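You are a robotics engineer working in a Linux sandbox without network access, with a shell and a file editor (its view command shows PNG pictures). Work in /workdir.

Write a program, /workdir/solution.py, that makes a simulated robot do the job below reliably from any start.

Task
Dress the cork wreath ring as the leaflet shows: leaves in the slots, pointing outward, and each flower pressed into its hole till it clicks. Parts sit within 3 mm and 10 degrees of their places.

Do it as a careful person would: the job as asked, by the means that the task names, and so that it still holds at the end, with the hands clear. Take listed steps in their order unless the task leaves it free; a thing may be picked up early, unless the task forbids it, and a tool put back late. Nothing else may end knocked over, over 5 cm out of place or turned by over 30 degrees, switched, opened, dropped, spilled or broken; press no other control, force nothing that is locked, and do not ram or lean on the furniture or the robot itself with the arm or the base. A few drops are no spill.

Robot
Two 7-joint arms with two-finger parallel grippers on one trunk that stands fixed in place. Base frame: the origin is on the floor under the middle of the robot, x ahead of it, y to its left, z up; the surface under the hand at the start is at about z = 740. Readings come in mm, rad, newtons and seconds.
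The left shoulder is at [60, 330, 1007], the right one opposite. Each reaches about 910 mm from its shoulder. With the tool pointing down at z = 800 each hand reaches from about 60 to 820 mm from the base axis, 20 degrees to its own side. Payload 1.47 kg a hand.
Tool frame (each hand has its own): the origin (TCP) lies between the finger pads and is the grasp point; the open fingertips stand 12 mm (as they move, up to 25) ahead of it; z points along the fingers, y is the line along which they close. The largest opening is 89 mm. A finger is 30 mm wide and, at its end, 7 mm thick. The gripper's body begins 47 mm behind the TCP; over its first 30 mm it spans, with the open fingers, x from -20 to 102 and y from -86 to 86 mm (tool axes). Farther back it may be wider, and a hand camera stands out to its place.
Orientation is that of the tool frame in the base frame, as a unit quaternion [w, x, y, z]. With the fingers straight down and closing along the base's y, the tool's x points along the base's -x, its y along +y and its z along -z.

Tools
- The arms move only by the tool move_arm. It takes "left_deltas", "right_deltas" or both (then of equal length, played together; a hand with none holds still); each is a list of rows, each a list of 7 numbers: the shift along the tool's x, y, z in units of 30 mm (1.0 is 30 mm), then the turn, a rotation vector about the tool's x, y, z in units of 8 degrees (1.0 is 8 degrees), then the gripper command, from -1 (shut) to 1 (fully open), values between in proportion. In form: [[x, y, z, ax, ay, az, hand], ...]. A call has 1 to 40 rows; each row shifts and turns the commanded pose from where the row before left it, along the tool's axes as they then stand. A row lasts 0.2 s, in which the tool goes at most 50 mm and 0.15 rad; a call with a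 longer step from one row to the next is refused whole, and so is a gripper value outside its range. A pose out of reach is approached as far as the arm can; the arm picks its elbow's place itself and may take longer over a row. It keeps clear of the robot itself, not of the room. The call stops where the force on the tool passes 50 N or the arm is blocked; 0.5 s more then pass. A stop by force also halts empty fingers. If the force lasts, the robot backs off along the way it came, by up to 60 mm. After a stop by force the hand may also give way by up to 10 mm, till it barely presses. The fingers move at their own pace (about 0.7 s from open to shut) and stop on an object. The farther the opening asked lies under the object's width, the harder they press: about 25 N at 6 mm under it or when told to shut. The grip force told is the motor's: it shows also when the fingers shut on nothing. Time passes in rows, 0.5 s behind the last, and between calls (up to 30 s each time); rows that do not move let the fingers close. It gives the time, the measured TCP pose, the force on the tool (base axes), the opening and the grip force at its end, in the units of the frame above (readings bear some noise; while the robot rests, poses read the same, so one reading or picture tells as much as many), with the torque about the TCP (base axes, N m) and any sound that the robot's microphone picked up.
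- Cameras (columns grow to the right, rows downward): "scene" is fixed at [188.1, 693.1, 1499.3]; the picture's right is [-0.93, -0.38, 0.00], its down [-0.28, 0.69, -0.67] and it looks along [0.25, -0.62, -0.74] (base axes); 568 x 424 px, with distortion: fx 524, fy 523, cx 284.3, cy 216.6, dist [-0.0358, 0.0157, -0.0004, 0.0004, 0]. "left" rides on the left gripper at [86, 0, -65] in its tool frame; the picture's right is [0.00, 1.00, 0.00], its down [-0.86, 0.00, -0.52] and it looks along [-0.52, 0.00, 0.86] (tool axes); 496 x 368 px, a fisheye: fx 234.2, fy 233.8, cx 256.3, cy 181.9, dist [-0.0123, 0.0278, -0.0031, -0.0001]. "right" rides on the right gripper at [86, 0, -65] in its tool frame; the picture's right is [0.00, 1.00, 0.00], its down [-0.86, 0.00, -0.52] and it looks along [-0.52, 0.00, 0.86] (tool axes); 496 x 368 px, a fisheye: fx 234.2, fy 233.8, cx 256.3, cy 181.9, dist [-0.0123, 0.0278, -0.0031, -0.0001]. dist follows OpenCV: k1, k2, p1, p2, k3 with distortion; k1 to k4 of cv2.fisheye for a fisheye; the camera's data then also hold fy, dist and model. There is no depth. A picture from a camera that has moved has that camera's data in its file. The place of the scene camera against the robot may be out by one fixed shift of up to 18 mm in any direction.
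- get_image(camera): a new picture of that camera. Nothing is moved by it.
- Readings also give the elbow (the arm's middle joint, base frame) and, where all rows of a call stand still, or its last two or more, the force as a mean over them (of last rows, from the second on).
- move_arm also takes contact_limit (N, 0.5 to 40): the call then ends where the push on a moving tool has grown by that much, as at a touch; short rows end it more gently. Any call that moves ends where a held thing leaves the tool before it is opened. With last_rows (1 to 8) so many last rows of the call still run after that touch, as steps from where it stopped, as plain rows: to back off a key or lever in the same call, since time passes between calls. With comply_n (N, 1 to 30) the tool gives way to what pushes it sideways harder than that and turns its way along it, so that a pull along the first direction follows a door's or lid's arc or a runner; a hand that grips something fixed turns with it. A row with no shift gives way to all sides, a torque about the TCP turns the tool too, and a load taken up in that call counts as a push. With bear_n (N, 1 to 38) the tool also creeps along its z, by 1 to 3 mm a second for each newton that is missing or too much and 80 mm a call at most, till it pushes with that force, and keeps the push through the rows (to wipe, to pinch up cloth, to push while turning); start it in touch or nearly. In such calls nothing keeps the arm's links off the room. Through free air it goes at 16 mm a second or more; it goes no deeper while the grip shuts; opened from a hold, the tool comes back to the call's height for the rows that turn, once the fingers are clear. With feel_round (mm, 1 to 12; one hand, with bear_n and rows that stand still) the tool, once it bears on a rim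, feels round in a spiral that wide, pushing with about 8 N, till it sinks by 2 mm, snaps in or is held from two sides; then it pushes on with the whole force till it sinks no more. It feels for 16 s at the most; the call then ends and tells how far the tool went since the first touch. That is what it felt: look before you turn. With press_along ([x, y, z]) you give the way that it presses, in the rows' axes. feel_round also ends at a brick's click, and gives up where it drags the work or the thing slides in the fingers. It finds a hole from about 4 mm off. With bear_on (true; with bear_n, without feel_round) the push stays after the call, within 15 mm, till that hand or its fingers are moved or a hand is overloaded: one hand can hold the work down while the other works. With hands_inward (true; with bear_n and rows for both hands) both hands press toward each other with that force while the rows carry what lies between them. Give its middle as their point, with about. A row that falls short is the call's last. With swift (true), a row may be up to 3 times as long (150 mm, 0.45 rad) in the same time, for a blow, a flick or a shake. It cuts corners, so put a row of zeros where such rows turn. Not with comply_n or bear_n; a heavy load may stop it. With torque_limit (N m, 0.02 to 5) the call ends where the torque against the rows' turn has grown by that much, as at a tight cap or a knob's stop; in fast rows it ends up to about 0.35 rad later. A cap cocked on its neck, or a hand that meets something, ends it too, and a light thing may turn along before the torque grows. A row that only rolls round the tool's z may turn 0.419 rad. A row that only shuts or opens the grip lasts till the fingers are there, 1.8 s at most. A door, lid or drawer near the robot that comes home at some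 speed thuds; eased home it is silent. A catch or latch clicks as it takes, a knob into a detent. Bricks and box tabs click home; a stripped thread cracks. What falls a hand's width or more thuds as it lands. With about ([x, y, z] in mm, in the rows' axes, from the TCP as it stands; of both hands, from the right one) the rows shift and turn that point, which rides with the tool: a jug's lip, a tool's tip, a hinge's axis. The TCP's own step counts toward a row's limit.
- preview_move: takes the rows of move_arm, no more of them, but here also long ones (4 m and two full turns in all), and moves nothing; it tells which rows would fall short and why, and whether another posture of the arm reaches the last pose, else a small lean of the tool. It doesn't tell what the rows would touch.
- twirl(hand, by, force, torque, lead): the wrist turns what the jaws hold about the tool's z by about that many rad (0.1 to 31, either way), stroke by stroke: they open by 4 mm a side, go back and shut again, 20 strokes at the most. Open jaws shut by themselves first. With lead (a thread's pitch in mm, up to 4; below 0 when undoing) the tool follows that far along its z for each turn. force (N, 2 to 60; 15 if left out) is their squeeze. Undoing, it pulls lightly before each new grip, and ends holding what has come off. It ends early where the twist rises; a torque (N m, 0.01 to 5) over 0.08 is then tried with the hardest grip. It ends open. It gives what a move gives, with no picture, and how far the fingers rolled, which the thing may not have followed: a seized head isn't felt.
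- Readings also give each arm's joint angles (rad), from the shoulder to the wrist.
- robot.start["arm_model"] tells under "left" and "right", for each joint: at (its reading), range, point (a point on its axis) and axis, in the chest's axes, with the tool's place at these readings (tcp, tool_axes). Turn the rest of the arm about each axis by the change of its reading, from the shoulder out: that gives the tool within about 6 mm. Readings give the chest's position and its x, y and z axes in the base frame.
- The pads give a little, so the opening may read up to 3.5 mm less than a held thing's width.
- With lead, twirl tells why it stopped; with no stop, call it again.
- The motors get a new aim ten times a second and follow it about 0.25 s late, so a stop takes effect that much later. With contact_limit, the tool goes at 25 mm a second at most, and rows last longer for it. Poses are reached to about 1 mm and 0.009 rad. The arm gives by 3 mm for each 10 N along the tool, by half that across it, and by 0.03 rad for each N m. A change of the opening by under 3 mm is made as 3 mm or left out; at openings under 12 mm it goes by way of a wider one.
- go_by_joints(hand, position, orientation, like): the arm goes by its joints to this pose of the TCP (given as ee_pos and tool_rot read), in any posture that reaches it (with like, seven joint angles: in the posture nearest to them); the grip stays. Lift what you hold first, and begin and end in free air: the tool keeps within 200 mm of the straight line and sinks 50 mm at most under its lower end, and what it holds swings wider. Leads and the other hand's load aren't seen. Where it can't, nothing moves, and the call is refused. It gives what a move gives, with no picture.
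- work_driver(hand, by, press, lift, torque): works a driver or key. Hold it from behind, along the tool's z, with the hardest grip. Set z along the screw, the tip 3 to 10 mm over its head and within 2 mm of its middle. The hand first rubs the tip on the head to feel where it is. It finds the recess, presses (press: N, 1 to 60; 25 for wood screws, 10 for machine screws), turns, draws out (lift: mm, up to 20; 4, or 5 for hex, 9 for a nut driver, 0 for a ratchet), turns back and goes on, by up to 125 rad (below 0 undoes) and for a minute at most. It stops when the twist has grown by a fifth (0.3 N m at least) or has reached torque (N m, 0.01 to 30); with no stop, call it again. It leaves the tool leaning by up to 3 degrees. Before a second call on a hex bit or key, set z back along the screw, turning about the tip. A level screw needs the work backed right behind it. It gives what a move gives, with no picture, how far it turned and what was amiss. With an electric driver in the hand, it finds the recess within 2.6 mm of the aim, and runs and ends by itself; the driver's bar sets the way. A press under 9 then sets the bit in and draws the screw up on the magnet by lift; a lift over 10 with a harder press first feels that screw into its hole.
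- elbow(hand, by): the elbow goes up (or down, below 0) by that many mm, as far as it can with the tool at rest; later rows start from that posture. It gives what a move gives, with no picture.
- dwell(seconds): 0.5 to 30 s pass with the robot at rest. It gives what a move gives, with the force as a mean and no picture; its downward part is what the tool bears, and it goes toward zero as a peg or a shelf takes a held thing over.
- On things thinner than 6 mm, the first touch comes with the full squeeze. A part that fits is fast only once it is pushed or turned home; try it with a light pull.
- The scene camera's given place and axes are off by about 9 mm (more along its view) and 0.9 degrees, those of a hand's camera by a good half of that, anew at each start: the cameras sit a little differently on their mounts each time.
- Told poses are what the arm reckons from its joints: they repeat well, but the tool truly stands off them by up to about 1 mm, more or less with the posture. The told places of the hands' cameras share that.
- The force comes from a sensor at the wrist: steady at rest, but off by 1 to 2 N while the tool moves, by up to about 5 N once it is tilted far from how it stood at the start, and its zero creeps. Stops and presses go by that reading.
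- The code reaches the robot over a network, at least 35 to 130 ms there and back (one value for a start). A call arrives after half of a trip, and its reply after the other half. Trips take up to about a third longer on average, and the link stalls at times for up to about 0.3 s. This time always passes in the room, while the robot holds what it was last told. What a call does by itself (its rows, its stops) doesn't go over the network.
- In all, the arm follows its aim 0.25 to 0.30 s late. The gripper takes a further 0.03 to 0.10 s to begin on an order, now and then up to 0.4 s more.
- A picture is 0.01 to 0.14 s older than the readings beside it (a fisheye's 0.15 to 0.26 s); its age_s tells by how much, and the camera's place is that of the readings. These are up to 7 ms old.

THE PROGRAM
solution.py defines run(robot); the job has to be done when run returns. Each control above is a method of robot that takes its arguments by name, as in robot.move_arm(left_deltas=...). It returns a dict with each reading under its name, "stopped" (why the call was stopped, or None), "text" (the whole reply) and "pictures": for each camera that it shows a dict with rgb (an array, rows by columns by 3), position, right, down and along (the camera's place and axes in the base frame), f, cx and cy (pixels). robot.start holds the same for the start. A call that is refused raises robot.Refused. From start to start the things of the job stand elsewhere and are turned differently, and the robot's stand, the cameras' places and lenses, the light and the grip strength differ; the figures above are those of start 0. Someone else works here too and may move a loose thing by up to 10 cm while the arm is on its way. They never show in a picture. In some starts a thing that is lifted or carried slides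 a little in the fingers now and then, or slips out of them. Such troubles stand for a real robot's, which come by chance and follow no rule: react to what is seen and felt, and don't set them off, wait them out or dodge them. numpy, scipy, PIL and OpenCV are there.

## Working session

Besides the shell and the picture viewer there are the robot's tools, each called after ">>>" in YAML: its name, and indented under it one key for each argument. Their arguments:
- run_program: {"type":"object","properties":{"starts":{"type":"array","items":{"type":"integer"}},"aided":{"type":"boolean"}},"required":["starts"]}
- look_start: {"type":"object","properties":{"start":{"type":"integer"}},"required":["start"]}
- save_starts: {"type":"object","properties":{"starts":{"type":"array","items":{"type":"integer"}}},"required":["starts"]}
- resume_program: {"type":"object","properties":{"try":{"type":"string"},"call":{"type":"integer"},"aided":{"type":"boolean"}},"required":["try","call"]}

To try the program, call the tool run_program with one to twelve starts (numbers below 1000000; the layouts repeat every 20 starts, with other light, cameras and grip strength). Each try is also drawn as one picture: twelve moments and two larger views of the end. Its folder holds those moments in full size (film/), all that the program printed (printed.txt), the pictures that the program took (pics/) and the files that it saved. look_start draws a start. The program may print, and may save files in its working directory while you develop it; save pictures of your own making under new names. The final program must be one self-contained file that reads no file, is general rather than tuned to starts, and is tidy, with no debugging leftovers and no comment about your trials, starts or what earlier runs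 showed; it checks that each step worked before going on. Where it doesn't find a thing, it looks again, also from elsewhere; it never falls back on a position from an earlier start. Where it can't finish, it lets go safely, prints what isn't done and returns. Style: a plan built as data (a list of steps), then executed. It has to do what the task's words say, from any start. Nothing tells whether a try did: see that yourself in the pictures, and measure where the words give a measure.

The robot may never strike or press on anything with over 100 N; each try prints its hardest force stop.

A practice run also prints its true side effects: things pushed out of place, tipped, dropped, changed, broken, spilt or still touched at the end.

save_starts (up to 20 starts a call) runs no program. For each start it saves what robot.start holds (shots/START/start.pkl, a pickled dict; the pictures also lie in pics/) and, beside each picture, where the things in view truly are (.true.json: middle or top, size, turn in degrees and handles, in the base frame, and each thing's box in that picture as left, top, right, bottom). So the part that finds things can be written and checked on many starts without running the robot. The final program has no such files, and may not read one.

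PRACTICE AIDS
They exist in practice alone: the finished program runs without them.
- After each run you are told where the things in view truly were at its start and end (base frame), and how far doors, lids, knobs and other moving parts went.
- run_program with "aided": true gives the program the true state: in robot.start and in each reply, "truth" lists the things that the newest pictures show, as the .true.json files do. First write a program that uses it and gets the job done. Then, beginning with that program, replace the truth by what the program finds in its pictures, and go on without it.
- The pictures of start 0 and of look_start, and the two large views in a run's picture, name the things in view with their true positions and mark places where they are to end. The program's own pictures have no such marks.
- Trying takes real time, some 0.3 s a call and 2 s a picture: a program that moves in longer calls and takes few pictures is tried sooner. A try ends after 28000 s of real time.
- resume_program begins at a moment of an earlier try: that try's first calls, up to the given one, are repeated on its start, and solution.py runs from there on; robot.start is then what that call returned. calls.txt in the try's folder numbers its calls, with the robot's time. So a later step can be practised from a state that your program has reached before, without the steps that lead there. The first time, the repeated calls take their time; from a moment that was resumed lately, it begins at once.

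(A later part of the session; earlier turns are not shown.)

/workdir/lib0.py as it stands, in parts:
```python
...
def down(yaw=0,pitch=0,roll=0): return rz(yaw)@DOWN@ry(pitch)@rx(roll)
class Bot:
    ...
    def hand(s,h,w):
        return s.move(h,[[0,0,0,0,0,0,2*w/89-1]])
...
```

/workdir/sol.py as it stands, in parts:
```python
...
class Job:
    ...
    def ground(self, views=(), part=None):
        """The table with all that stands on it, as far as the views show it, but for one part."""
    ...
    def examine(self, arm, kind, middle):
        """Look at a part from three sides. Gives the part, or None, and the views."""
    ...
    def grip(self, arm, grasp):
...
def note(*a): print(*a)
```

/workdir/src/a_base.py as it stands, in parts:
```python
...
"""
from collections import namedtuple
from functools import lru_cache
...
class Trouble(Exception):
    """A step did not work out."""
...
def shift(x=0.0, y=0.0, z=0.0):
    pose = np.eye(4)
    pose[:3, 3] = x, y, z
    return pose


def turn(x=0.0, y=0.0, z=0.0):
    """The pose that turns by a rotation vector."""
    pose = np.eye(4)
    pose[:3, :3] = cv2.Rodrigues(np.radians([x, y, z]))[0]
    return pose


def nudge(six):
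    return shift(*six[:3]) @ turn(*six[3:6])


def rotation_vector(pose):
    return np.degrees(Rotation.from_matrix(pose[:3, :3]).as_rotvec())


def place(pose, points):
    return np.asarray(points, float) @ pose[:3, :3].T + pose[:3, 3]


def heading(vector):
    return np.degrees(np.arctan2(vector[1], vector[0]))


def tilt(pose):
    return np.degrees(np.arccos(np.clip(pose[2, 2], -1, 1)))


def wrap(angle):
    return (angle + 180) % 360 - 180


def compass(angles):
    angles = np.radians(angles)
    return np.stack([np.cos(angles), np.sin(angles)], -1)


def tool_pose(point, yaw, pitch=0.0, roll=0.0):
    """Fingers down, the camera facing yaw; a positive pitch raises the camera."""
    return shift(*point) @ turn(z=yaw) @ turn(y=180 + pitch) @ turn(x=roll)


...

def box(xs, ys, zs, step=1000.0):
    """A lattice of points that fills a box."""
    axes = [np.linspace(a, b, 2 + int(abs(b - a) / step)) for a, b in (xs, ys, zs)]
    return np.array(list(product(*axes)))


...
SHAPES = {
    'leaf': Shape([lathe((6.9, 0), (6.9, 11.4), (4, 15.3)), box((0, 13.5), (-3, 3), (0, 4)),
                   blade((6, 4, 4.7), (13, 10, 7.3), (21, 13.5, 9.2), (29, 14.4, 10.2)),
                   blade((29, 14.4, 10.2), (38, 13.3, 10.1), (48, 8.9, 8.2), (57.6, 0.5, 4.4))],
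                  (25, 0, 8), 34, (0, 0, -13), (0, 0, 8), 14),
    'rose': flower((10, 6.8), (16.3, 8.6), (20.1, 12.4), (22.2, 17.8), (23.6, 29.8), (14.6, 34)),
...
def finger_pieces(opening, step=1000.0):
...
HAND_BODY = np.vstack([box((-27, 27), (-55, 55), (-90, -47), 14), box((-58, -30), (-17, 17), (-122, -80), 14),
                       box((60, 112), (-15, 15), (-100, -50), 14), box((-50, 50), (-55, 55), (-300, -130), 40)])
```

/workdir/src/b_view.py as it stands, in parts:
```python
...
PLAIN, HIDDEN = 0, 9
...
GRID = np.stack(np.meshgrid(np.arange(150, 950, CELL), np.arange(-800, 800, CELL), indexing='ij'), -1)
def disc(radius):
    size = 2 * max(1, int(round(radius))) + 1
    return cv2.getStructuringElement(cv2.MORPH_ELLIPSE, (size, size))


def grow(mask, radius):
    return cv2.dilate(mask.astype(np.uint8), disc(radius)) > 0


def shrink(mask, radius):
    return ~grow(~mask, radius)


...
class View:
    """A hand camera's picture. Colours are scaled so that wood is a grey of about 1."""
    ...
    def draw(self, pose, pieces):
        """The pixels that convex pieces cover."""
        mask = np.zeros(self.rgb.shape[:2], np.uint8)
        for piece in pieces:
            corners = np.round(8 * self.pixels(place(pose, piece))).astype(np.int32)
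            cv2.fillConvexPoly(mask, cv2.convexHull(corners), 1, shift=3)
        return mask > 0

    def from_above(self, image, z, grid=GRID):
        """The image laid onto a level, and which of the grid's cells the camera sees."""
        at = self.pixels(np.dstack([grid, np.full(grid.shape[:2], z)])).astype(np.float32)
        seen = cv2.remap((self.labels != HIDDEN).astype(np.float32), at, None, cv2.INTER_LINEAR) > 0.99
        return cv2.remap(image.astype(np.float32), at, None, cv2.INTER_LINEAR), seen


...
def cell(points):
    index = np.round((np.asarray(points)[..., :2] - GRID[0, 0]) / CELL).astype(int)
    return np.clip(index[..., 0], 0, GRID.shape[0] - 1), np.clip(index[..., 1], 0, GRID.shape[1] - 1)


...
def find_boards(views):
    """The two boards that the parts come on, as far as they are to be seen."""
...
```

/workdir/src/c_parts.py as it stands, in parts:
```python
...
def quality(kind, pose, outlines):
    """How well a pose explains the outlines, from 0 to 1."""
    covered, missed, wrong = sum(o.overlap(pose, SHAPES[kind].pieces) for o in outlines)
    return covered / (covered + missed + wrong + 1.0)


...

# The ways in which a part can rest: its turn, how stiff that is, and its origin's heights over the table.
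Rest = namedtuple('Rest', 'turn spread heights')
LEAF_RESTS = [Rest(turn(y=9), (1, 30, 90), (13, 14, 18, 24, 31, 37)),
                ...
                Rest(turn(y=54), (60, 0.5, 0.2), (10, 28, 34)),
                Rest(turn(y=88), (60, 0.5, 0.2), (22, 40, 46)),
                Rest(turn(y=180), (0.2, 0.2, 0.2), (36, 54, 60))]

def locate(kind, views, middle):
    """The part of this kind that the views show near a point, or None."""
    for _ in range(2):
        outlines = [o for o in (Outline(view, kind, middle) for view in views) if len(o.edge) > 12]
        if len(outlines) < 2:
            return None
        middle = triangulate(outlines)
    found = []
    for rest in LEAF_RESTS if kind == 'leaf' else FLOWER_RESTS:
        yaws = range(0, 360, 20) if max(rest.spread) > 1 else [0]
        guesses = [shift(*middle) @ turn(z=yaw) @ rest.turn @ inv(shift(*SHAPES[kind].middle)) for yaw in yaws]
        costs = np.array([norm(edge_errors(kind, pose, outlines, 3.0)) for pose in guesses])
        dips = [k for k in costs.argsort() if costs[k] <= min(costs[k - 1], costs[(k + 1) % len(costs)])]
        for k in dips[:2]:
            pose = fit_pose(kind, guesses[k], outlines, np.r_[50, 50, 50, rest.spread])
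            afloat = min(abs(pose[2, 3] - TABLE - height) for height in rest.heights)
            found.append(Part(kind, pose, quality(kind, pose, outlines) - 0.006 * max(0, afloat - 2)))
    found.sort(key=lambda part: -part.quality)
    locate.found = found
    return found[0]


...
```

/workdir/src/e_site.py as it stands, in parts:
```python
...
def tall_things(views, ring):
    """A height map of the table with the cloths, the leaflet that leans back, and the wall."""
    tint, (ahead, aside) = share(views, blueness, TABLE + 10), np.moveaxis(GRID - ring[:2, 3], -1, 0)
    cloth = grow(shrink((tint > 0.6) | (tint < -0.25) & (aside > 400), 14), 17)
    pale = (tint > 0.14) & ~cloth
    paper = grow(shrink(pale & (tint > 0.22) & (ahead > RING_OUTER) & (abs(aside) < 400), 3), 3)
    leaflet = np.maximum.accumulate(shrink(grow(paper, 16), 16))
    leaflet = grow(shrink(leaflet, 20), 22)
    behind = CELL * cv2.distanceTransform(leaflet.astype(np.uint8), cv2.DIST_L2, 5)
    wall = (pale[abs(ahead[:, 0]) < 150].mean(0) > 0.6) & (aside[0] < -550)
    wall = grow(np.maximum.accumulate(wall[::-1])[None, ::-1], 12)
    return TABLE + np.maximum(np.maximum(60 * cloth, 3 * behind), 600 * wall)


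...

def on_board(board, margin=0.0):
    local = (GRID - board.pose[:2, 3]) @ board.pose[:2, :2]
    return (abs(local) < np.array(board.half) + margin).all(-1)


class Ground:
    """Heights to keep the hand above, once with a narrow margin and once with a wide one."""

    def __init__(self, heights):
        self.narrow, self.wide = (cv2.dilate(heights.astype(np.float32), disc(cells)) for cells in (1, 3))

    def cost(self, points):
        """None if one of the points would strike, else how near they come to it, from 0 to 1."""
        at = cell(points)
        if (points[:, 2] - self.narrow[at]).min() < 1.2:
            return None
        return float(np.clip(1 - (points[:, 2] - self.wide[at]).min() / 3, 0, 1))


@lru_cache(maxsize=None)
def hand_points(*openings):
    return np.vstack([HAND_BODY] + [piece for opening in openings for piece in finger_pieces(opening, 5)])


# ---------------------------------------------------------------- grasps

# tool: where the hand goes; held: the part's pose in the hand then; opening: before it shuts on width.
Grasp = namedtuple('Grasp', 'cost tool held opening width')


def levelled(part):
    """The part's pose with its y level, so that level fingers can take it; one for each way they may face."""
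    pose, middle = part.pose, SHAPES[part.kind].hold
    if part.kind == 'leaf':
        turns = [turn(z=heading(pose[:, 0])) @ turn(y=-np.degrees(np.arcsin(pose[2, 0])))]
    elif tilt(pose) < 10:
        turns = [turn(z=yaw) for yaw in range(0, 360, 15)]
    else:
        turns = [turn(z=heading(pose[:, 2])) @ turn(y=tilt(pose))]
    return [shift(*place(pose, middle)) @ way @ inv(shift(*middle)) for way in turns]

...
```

View /workdir/v/m.png

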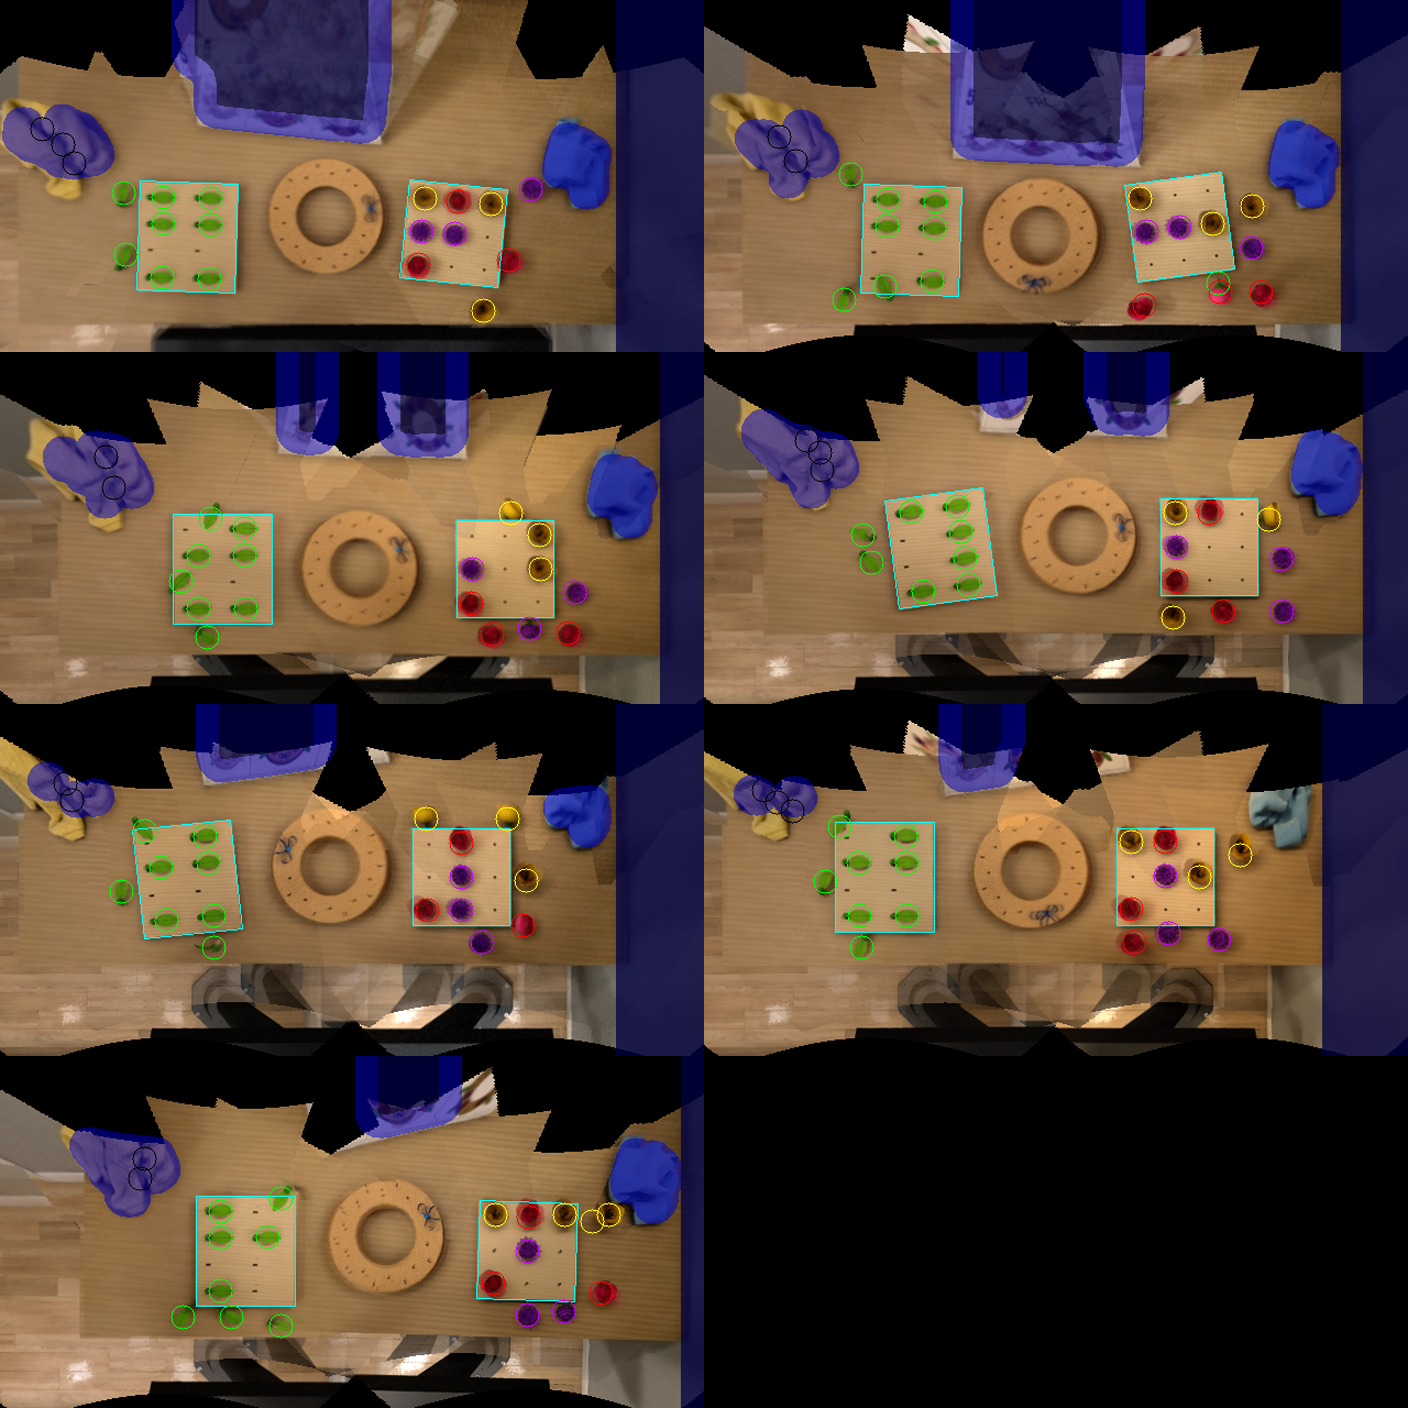

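```bash
cd /workdir; python3 - <<'EOF'
p='src/e_site.py'; s=open(p).read()
s=s.replace('''    cloth = grow(shrink((tint > 0.6) | (tint < -0.25) & (aside > 400), 14), 17)
    pale = (tint > 0.14) & ~cloth
    paper = grow(shrink(pale & (tint > 0.22) &''','''    cloth = grow(shrink((tint > 0.5) & (ahead > -120) | (tint < -0.25) & (aside > 400), 14), 17)
    paper = grow(shrink((tint > 0.22) &''')
s=s.replace("wall = (pale[abs(ahead[:, 0]) < 150].mean(0) > 0.6) & (aside[0] < -550)","wall = ((tint > 0.14)[abs(ahead[:, 0]) < 150].mean(0) > 0.75) & (aside[0] < -550)")
a=s.index("def on_board(")
s=s[:a]+'''def on_board(board, margin=0.0):
    local = (GRID - board.pose[:2, 3]) @ board.pose[:2, :2]
    return (abs(local) < np.array(board.half) + margin).all(-1)


def near(point, radius):
    return norm(GRID - point[:2], axis=-1) < radius


class Ground:
    """Heights to keep the hand above, once with a narrow margin and once with a wide one."""

    def __init__(self, heights):
        self.narrow, self.wide = (cv2.dilate(heights.astype(np.float32), disc(cells)) for cells in (1, 3))

    def cost(self, points):
        """None if one of the points would strike, else how near they come to it, from 0 to 1."""
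        at = cell(points)
        if (points[:, 2] - self.narrow[at]).min() < 1.2:
            return None
        return float(np.clip(1 - (points[:, 2] - self.wide[at]).min() / 3, 0, 1))


@lru_cache(maxsize=None)
def hand_points(*openings):
    return np.vstack([HAND_BODY] + [piece for opening in openings for piece in finger_pieces(opening, 5)])


# ---------------------------------------------------------------- grasps

# tool: where the hand goes; held: the part's pose in the hand then; opening: before it shuts on width.
Grasp = namedtuple('Grasp', 'cost tool held opening width')

# The hand against a leaf that it holds by the bud, ready for the ring.
BUD_GRASP = tool_pose(SHAPES['leaf'].hold, 0) @ shift(8, 0, -20)


def levelled(part):
    """The part's pose with its y level, so that level fingers can take it; one for each way they may face."""
    pose, middle = part.pose, SHAPES[part.kind].hold
    if part.kind == 'leaf':
        turns = [turn(z=heading(pose[:, 0])) @ turn(y=-np.degrees(np.arcsin(pose[2, 0])))]
    elif not 10 < tilt(pose) < 170:
        turns = [turn(z=yaw) @ turn(y=tilt(pose)) for yaw in range(0, 360, 15)]
    else:
        turns = [turn(z=heading(pose[:, 2])) @ turn(y=tilt(pose))]
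    return [shift(*place(pose, middle)) @ way @ inv(shift(*middle)) for way in turns]


def face_up(leaf):
    return tilt(leaf.pose) < 45 and abs(leaf.pose[2, 1]) < 0.45


def best_grasp(arm, ground, options):
    """The cheapest of the options that the arm reaches without striking anything, or None."""
    best = None
    for option in sorted((o._replace(cost=o.cost + arm.strain(o.tool)) for o in options), key=lambda o: o.cost):
        if best is not None and best.cost <= option.cost:
            break
        if arm.reaches(option.tool) and arm.reaches(shift(z=CARRY_HEIGHT - option.tool[2, 3]) @ option.tool):
            crowding = ground.cost(place(option.tool, hand_points(option.opening, option.width)))
            if crowding is not None and (best is None or option.cost + 3 * crowding < best.cost):
                best = option._replace(cost=option.cost + 3 * crowding)
    return best


def placing_grasps(part):
    """The grasps from which a part can go straight into the ring, its peg in sight of the hand's camera."""
    shape, leaf = SHAPES[part.kind], part.kind == 'leaf'
    if not (face_up(part) if leaf else tilt(part.pose) < 70):
        return
    leans, sideways, depths, openings = ((0, 7, -7, 14, -12), (-8, -4), (20, 22, 24), (28, 22)) if leaf else \\
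                                        ((-18, -22), (-2, -6, -10), (17, 20, 23, 26), (62, 55))
    for lean, x, z, opening in product(leans, sideways, depths, openings):
        in_part = tool_pose(shape.hold, 0, lean) @ shift(-x, 0, -z)
        if place(in_part, finger_pieces(shape.width)[0])[:, 2].min() > 1.5:
            cost = abs(lean - leans[0]) / 8 + abs(x - sideways[0]) / 8 + abs(z - depths[0]) / 4
            for pose in levelled(part):
                yield Grasp(cost + (opening != openings[0]), pose @ in_part, inv(in_part), opening, shape.width)


def passing_grasps(leaf):
    """The grasps by a leaf's tab or blade that leave its bud free for the other hand."""
    for yaw, pitch, x, opening in product((0, 180), (0, 10, -10), (0, -6, 6), (20, 14)):
        in_part = turn(z=yaw) @ turn(y=pitch) @ shift(x)
        in_part = shift(z=-2.5 - place(in_part, finger_pieces(3)[0])[:, 2].max()) @ in_part
        if (leaf.pose @ in_part)[2, 2] < -0.7:
            yield Grasp(abs(pitch) / 10 + abs(x) / 6 + (opening < 20), leaf.pose @ in_part, inv(in_part), opening, 3)
    for side, yaw, pitch, opening in product((90, -90), (0, 180), (35, 25, 45), (24, 16)):
        in_part = shift(34, 0, 6) @ turn(x=side) @ turn(y=-pitch) @ turn(z=yaw) @ shift(z=-21)
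        if (leaf.pose @ in_part)[2, 2] < -0.55:
            yield Grasp(abs(pitch - 35) / 10 + (opening < 24), leaf.pose @ in_part, inv(in_part), opening, 3)


def carrying_grasps(part):
    """Any grasps by a flower's head or a leaf's bud that serve to lay it down elsewhere."""
    shape, leaf = SHAPES[part.kind], part.kind == 'leaf'
    if leaf and not face_up(part):
        return
    sideways, depths, openings = ((0, -8, 8), (20, 23), (28, 20)) if leaf else ((0, -8, 8), (15, 20, 25), (62, 54))
    for pose, yaw, pitch, x, z, opening in product(levelled(part), (0, 180), (0, 15, -15, 30), sideways, depths, openings):
        tool = tool_pose(place(pose, shape.hold), heading(pose[:, 1]) - 90 + yaw, pitch) @ shift(-x, 0, -z)
        cost = abs(pitch) / 15 + abs(x) / 8 + abs(z - depths[0]) / 5 + (opening != openings[0])
        yield Grasp(cost, tool, inv(tool) @ pose, opening, shape.width)


def ring_facings(kind):
    """How a part may be turned on its place: a flower such that the fingers stand across the ring."""
    return [np.eye(4)] if kind == 'leaf' else [turn(z=100), turn(z=-100)]
'''
open(p,'w').write(s)

p='src/a_base.py'; s=open(p).read()
a=s.index("def tool_pose("); b=s.index("def box(")
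s=s[:a]+'''def tool_pose(point, yaw, pitch=0.0):
    """Fingers down, the camera facing yaw; a positive pitch raises the camera."""
    return shift(*point) @ turn(z=yaw) @ turn(y=180 + pitch)


def tool_angles(pose):
    """A tool's turn, split into a lean (about x and y) and the yaw that its camera faces before that."""
    axis = np.cross((0, 0, -1), pose[:3, 2])
    lean = axis * (180 - tilt(pose)) / (norm(axis) + 1e-12)
    return np.array([*lean[:2], heading(-(turn(*-lean) @ pose)[:, 0])])


'''+s[b:]
open(p,'w').write(s)

p='src/c_parts.py'; s=open(p).read()
s=s.replace('''# The ways in which a part can rest: its turn, how stiff that is, and its origin's heights over the table.
Rest = namedtuple('Rest', 'turn spread heights')''','''# The ways in which a part can rest: its turn, how stiff that is, its origin's heights over the table,
# and how much better than the others it has to fit.
Rest = namedtuple('Rest', 'turn spread heights doubt', defaults=[0.0])''')
s=s.replace("Rest(turn(y=88), (60, 0.5, 0.2), (22, 40, 46)),","Rest(turn(y=88), (60, 0.5, 0.2), (22, 40, 46), 0.01),")
s=s.replace("Rest(turn(y=180), (0.2, 0.2, 0.2), (36, 54, 60))]","Rest(turn(y=180), (0.2, 0.2, 0.2), (36, 54, 60), 0.04)]")
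s=s.replace("quality(kind, pose, outlines) - 0.006 * max(0, afloat - 2)))","quality(kind, pose, outlines) - 0.006 * max(0, afloat - 2) - rest.doubt))")
open(p,'w').write(s)

p='src/b_view.py'; s=open(p).read()
s=s.replace('''    def from_above(self''','''    def ignore(self, pose, pieces):
        self.labels[grow(self.draw(pose, pieces), 2)] = HIDDEN

    def from_above(self''')
open(p,'w').write(s)
EOF
cat > src/d_arm.py <<'EOF'


# ---------------------------------------------------------------- an arm

CARRY_HEIGHT = 870.0


class Arm:
    def __init__(self, robot, side):
        self.robot, self.side, self.sign = robot, side, 1 if side == 'left' else -1
        start = robot.start
        self.shoulder = start['chest position'] + start['arm_model'][side]['point'][0] @ np.array(start['chest axes'])
        self.lens, self.clicked = np.zeros(7), False
        self.read(start)
        self.aim, self.asked = self.pose, self.opening
        self.load = None  # the kind of part that it holds, and that part's pose in the hand

    def read(self, reply):
        self.pose = shift(*reply[f'{self.side}_ee_pos'])
        self.pose[:3, :3] = Rotation.from_quat(np.roll(reply[f'{self.side}_tool_rot'], -1)).as_matrix()
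        self.opening, self.joints = reply[f'{self.side}_opening'], reply[f'{self.side}_joint angles']
        self.clicked |= bool(re.search('heard.*(snap|click)', reply['text']))
        self.force, self.reply = np.array(reply[f'{self.side}_force']), reply

    # -- where it gets to

    def bearing(self, point):
        return heading(np.asarray(point)[:2] - self.shoulder[:2])

    def twist(self, pose):
        """The hand's yaw against the arm. The wrist's last joint ends at 0 and at 360."""
        return (tool_angles(pose)[2] - self.bearing(pose[:3, 3])) % 360

    def stretch(self, pose):
        """How far the wrist is from the shoulder."""
        shoulder = (self.shoulder - pose[:3, 3]) @ pose[:3, :3]
        return np.hypot(np.hypot(*shoulder[:2]) - 76, shoulder[2] + 247)

    def reaches(self, pose):
        column = norm(place(pose, ((0, 0, 0), (100, 0, -75), (0, 0, -200)))[:, :2] - self.shoulder[:2], axis=1)
        return 185 < self.stretch(pose) < 634 and column.min() > 130

    def strain(self, pose):
        stretch = self.stretch(pose)
        return abs(self.twist(pose) - 180) / 200 + max(0, 250 - stretch, stretch - 590) / 30

    def hovering(self, point, twist, pitch=0.0):
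        """A pose with the TCP at a point, or as near to it as the arm reaches with ease."""
        point = np.array(point, float)
        way = np.r_[compass(self.bearing(point)), 0] * (1 if norm((point - self.shoulder)[:2]) > 400 else -1)
        poses = (tool_pose(point - back * way, self.bearing(point) + twist, pitch) for back in range(0, 900, 10))
        return next(pose for pose in poses if self.reaches(pose) and self.stretch(pose) > 230)

    # -- moving

    def way(self, start, goal, step):
        """The poses after start on a straight line to goal, turning the way round that the wrist allows."""
        first, last = tool_angles(start), tool_angles(goal)
        wrist = self.bearing(start[:3, 3]) + 180 + self.sign * np.degrees(self.joints[6])
        first[2] = wrist + wrap(first[2] - wrist)
        last[2] = first[2] + wrap(last[2] - first[2])
        if abs(last[2] - first[2]) > 30:
            last[2] = self.bearing(goal[:3, 3]) + self.twist(goal)
        swing = norm((last - first)[:2]) + abs(last - first)[2]
        count = int(np.ceil(max(norm(goal[:3, 3] - start[:3, 3]) / step, swing / 8.3, 1)))
        shares = np.linspace(0, 1, count + 1)[1:, None]
        return [shift(*point) @ turn(x, y) @ tool_pose((0, 0, 0), yaw) for point, (x, y, yaw) in
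                zip(start[:3, 3] + shares * (goal - start)[:3, 3], first + shares * (last - first))]

    def follow(self, poses, **options):
        """Pass through the poses, a row each. Gives the reason if the robot stopped early."""
        for k in range(0, len(poses), 40):
            rows = []
            for pose in poses[k:k + 40]:
                step, self.aim = inv(self.aim) @ pose, pose
                rows.append([*(step[:3, 3] / 30), *(rotation_vector(step) / 8), min(1, self.asked / 44.5 - 1)])
            self.read(self.robot.move_arm(**{f'{self.side}_deltas': np.array(rows).tolist()}, **options))
            if self.reply['stopped']:
                self.aim = self.pose
                return self.reply['stopped']
        # The arm stands a little off its aim at random, so one reading corrects the aim only in part.
        error = inv(self.aim) @ self.pose
        weight = 0.35 if norm(error[:3, 3]) < 1.3 else 1.0
        self.aim = self.aim @ nudge(weight * np.r_[error[:3, 3], rotation_vector(error)])
        return None

    def move(self, goal, step=45.0):
        """Go straight through free air and come to rest."""
        stopped = self.follow(self.way(self.aim, goal, step) + [goal] * 2)
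        if stopped or norm(self.pose[:3, 3] - goal[:3, 3]) > 12:
            raise Trouble(f'the {self.side} arm did not get through: {stopped}')

    def feel(self, goal, limit, step):
        """Go slowly toward goal till the push grows by limit. Tells whether it did."""
        return self.follow(self.way(self.aim, goal, step) + [goal] * 2, contact_limit=limit) is not None

    def lift(self, by, step=20.0):
        self.move(shift(z=by) @ self.aim, step)

    def swing(self, goal):
        """Go by the joints into the posture with the elbow up, where it stays off the wall."""
        bearing, twist = self.bearing(goal[:3, 3]), np.clip(self.twist(goal) - 180, -170, 170)
        like = np.radians([-self.sign * bearing, 0, 0, 115, 0, 70, self.sign * twist]).tolist()
        orientation = np.roll(Rotation.from_matrix(goal[:3, :3]).as_quat(), 1).tolist()
        try:
            reply = self.robot.go_by_joints(hand=self.side, position=goal[:3, 3].tolist(), orientation=orientation,
                                            like=like)
        except self.robot.Refused as refusal:
            note('REFUSED', str(refusal), goal[:3, 3], tool_angles(goal))
            return self.move(goal)
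        self.read(reply)
        self.aim = self.pose if reply['stopped'] else goal
        if reply['stopped']:
            raise Trouble(f'the {self.side} arm did not get through: {reply["stopped"]}')

    def travel(self, goal):
        """Go up, across and down."""
        if norm(goal[:2, 3] - self.aim[:2, 3]) > 30 or norm(rotation_vector(inv(self.aim) @ goal)) > 20:
            if self.aim[2, 3] < CARRY_HEIGHT - 5:
                self.lift(CARRY_HEIGHT - self.aim[2, 3], 45)
            self.swing(shift(z=max(0, CARRY_HEIGHT - goal[2, 3])) @ goal)
        self.move(goal)

    def approach(self, goal, height):
        """Travel to a pose, feeling the way down from some height over it."""
        if norm(goal[:3, 3] - self.aim[:3, 3]) > 30 or norm(rotation_vector(inv(self.aim) @ goal)) > 30:
            self.travel(shift(z=height) @ goal)
        if self.feel(goal, 4, 4) and self.pose[2, 3] - goal[2, 3] > 3:
            raise Trouble(f'the {self.side} hand met something on the way down')

    def park(self, beside):
        """Wait well to the side of this y."""
        self.travel(self.hovering((340, self.sign * max(340, self.sign * beside + 450), 1000), 180))

    # -- fingers and camera

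    def set_fingers(self, opening):
        self.asked = max(opening, 0)
        self.follow([self.aim])

    def holds(self, width):
        return abs(self.opening - width) < min(3.5, 0.6 * width)

    def look(self):
        return View(self.robot.get_image(camera=self.side)['pictures'][self.side], self.pose, self.opening, self.lens)

    def look_from(self, pose):
        self.travel(pose)
        return self.look()
EOF
sed -i 's/^from collections import namedtuple/import re\nfrom collections import namedtuple/' src/a_base.py
cat > tail1.py <<'EOF'

def run(robot):
    """hand-over test"""
    job=Job(robot); L,R=job.arms
    for arm in job.arms: arm.park(50)
    job.ring=shift(405,-29,764)
    t=[t for t in robot.start['truth'] if 'leaf' in t['name'] and t['tilt']>120][0]
    note(t)
    L.lens=np.array([-2.97,-1.19,-8.44,.27,-.35,-.01,0])
    job.busy=L
    part,views=job.examine(L,'leaf',np.array(t['centre'],float))
    job.boards=find_boards(views+[L.look_from(L.hovering((420,330,1000),180,20))])
    note(part.pose[:3,3],tilt(part.pose),part.quality)
    g=best_grasp(L,job.ground(views,part),passing_grasps(part))
    note(g.cost,tool_angles(g.tool),g.opening)
    job.grip(L,part,g)
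    job.pass_over(L,R)
    R.look()
    R.park(0)
    R.look()
EOF
```

```text
(no output)
```

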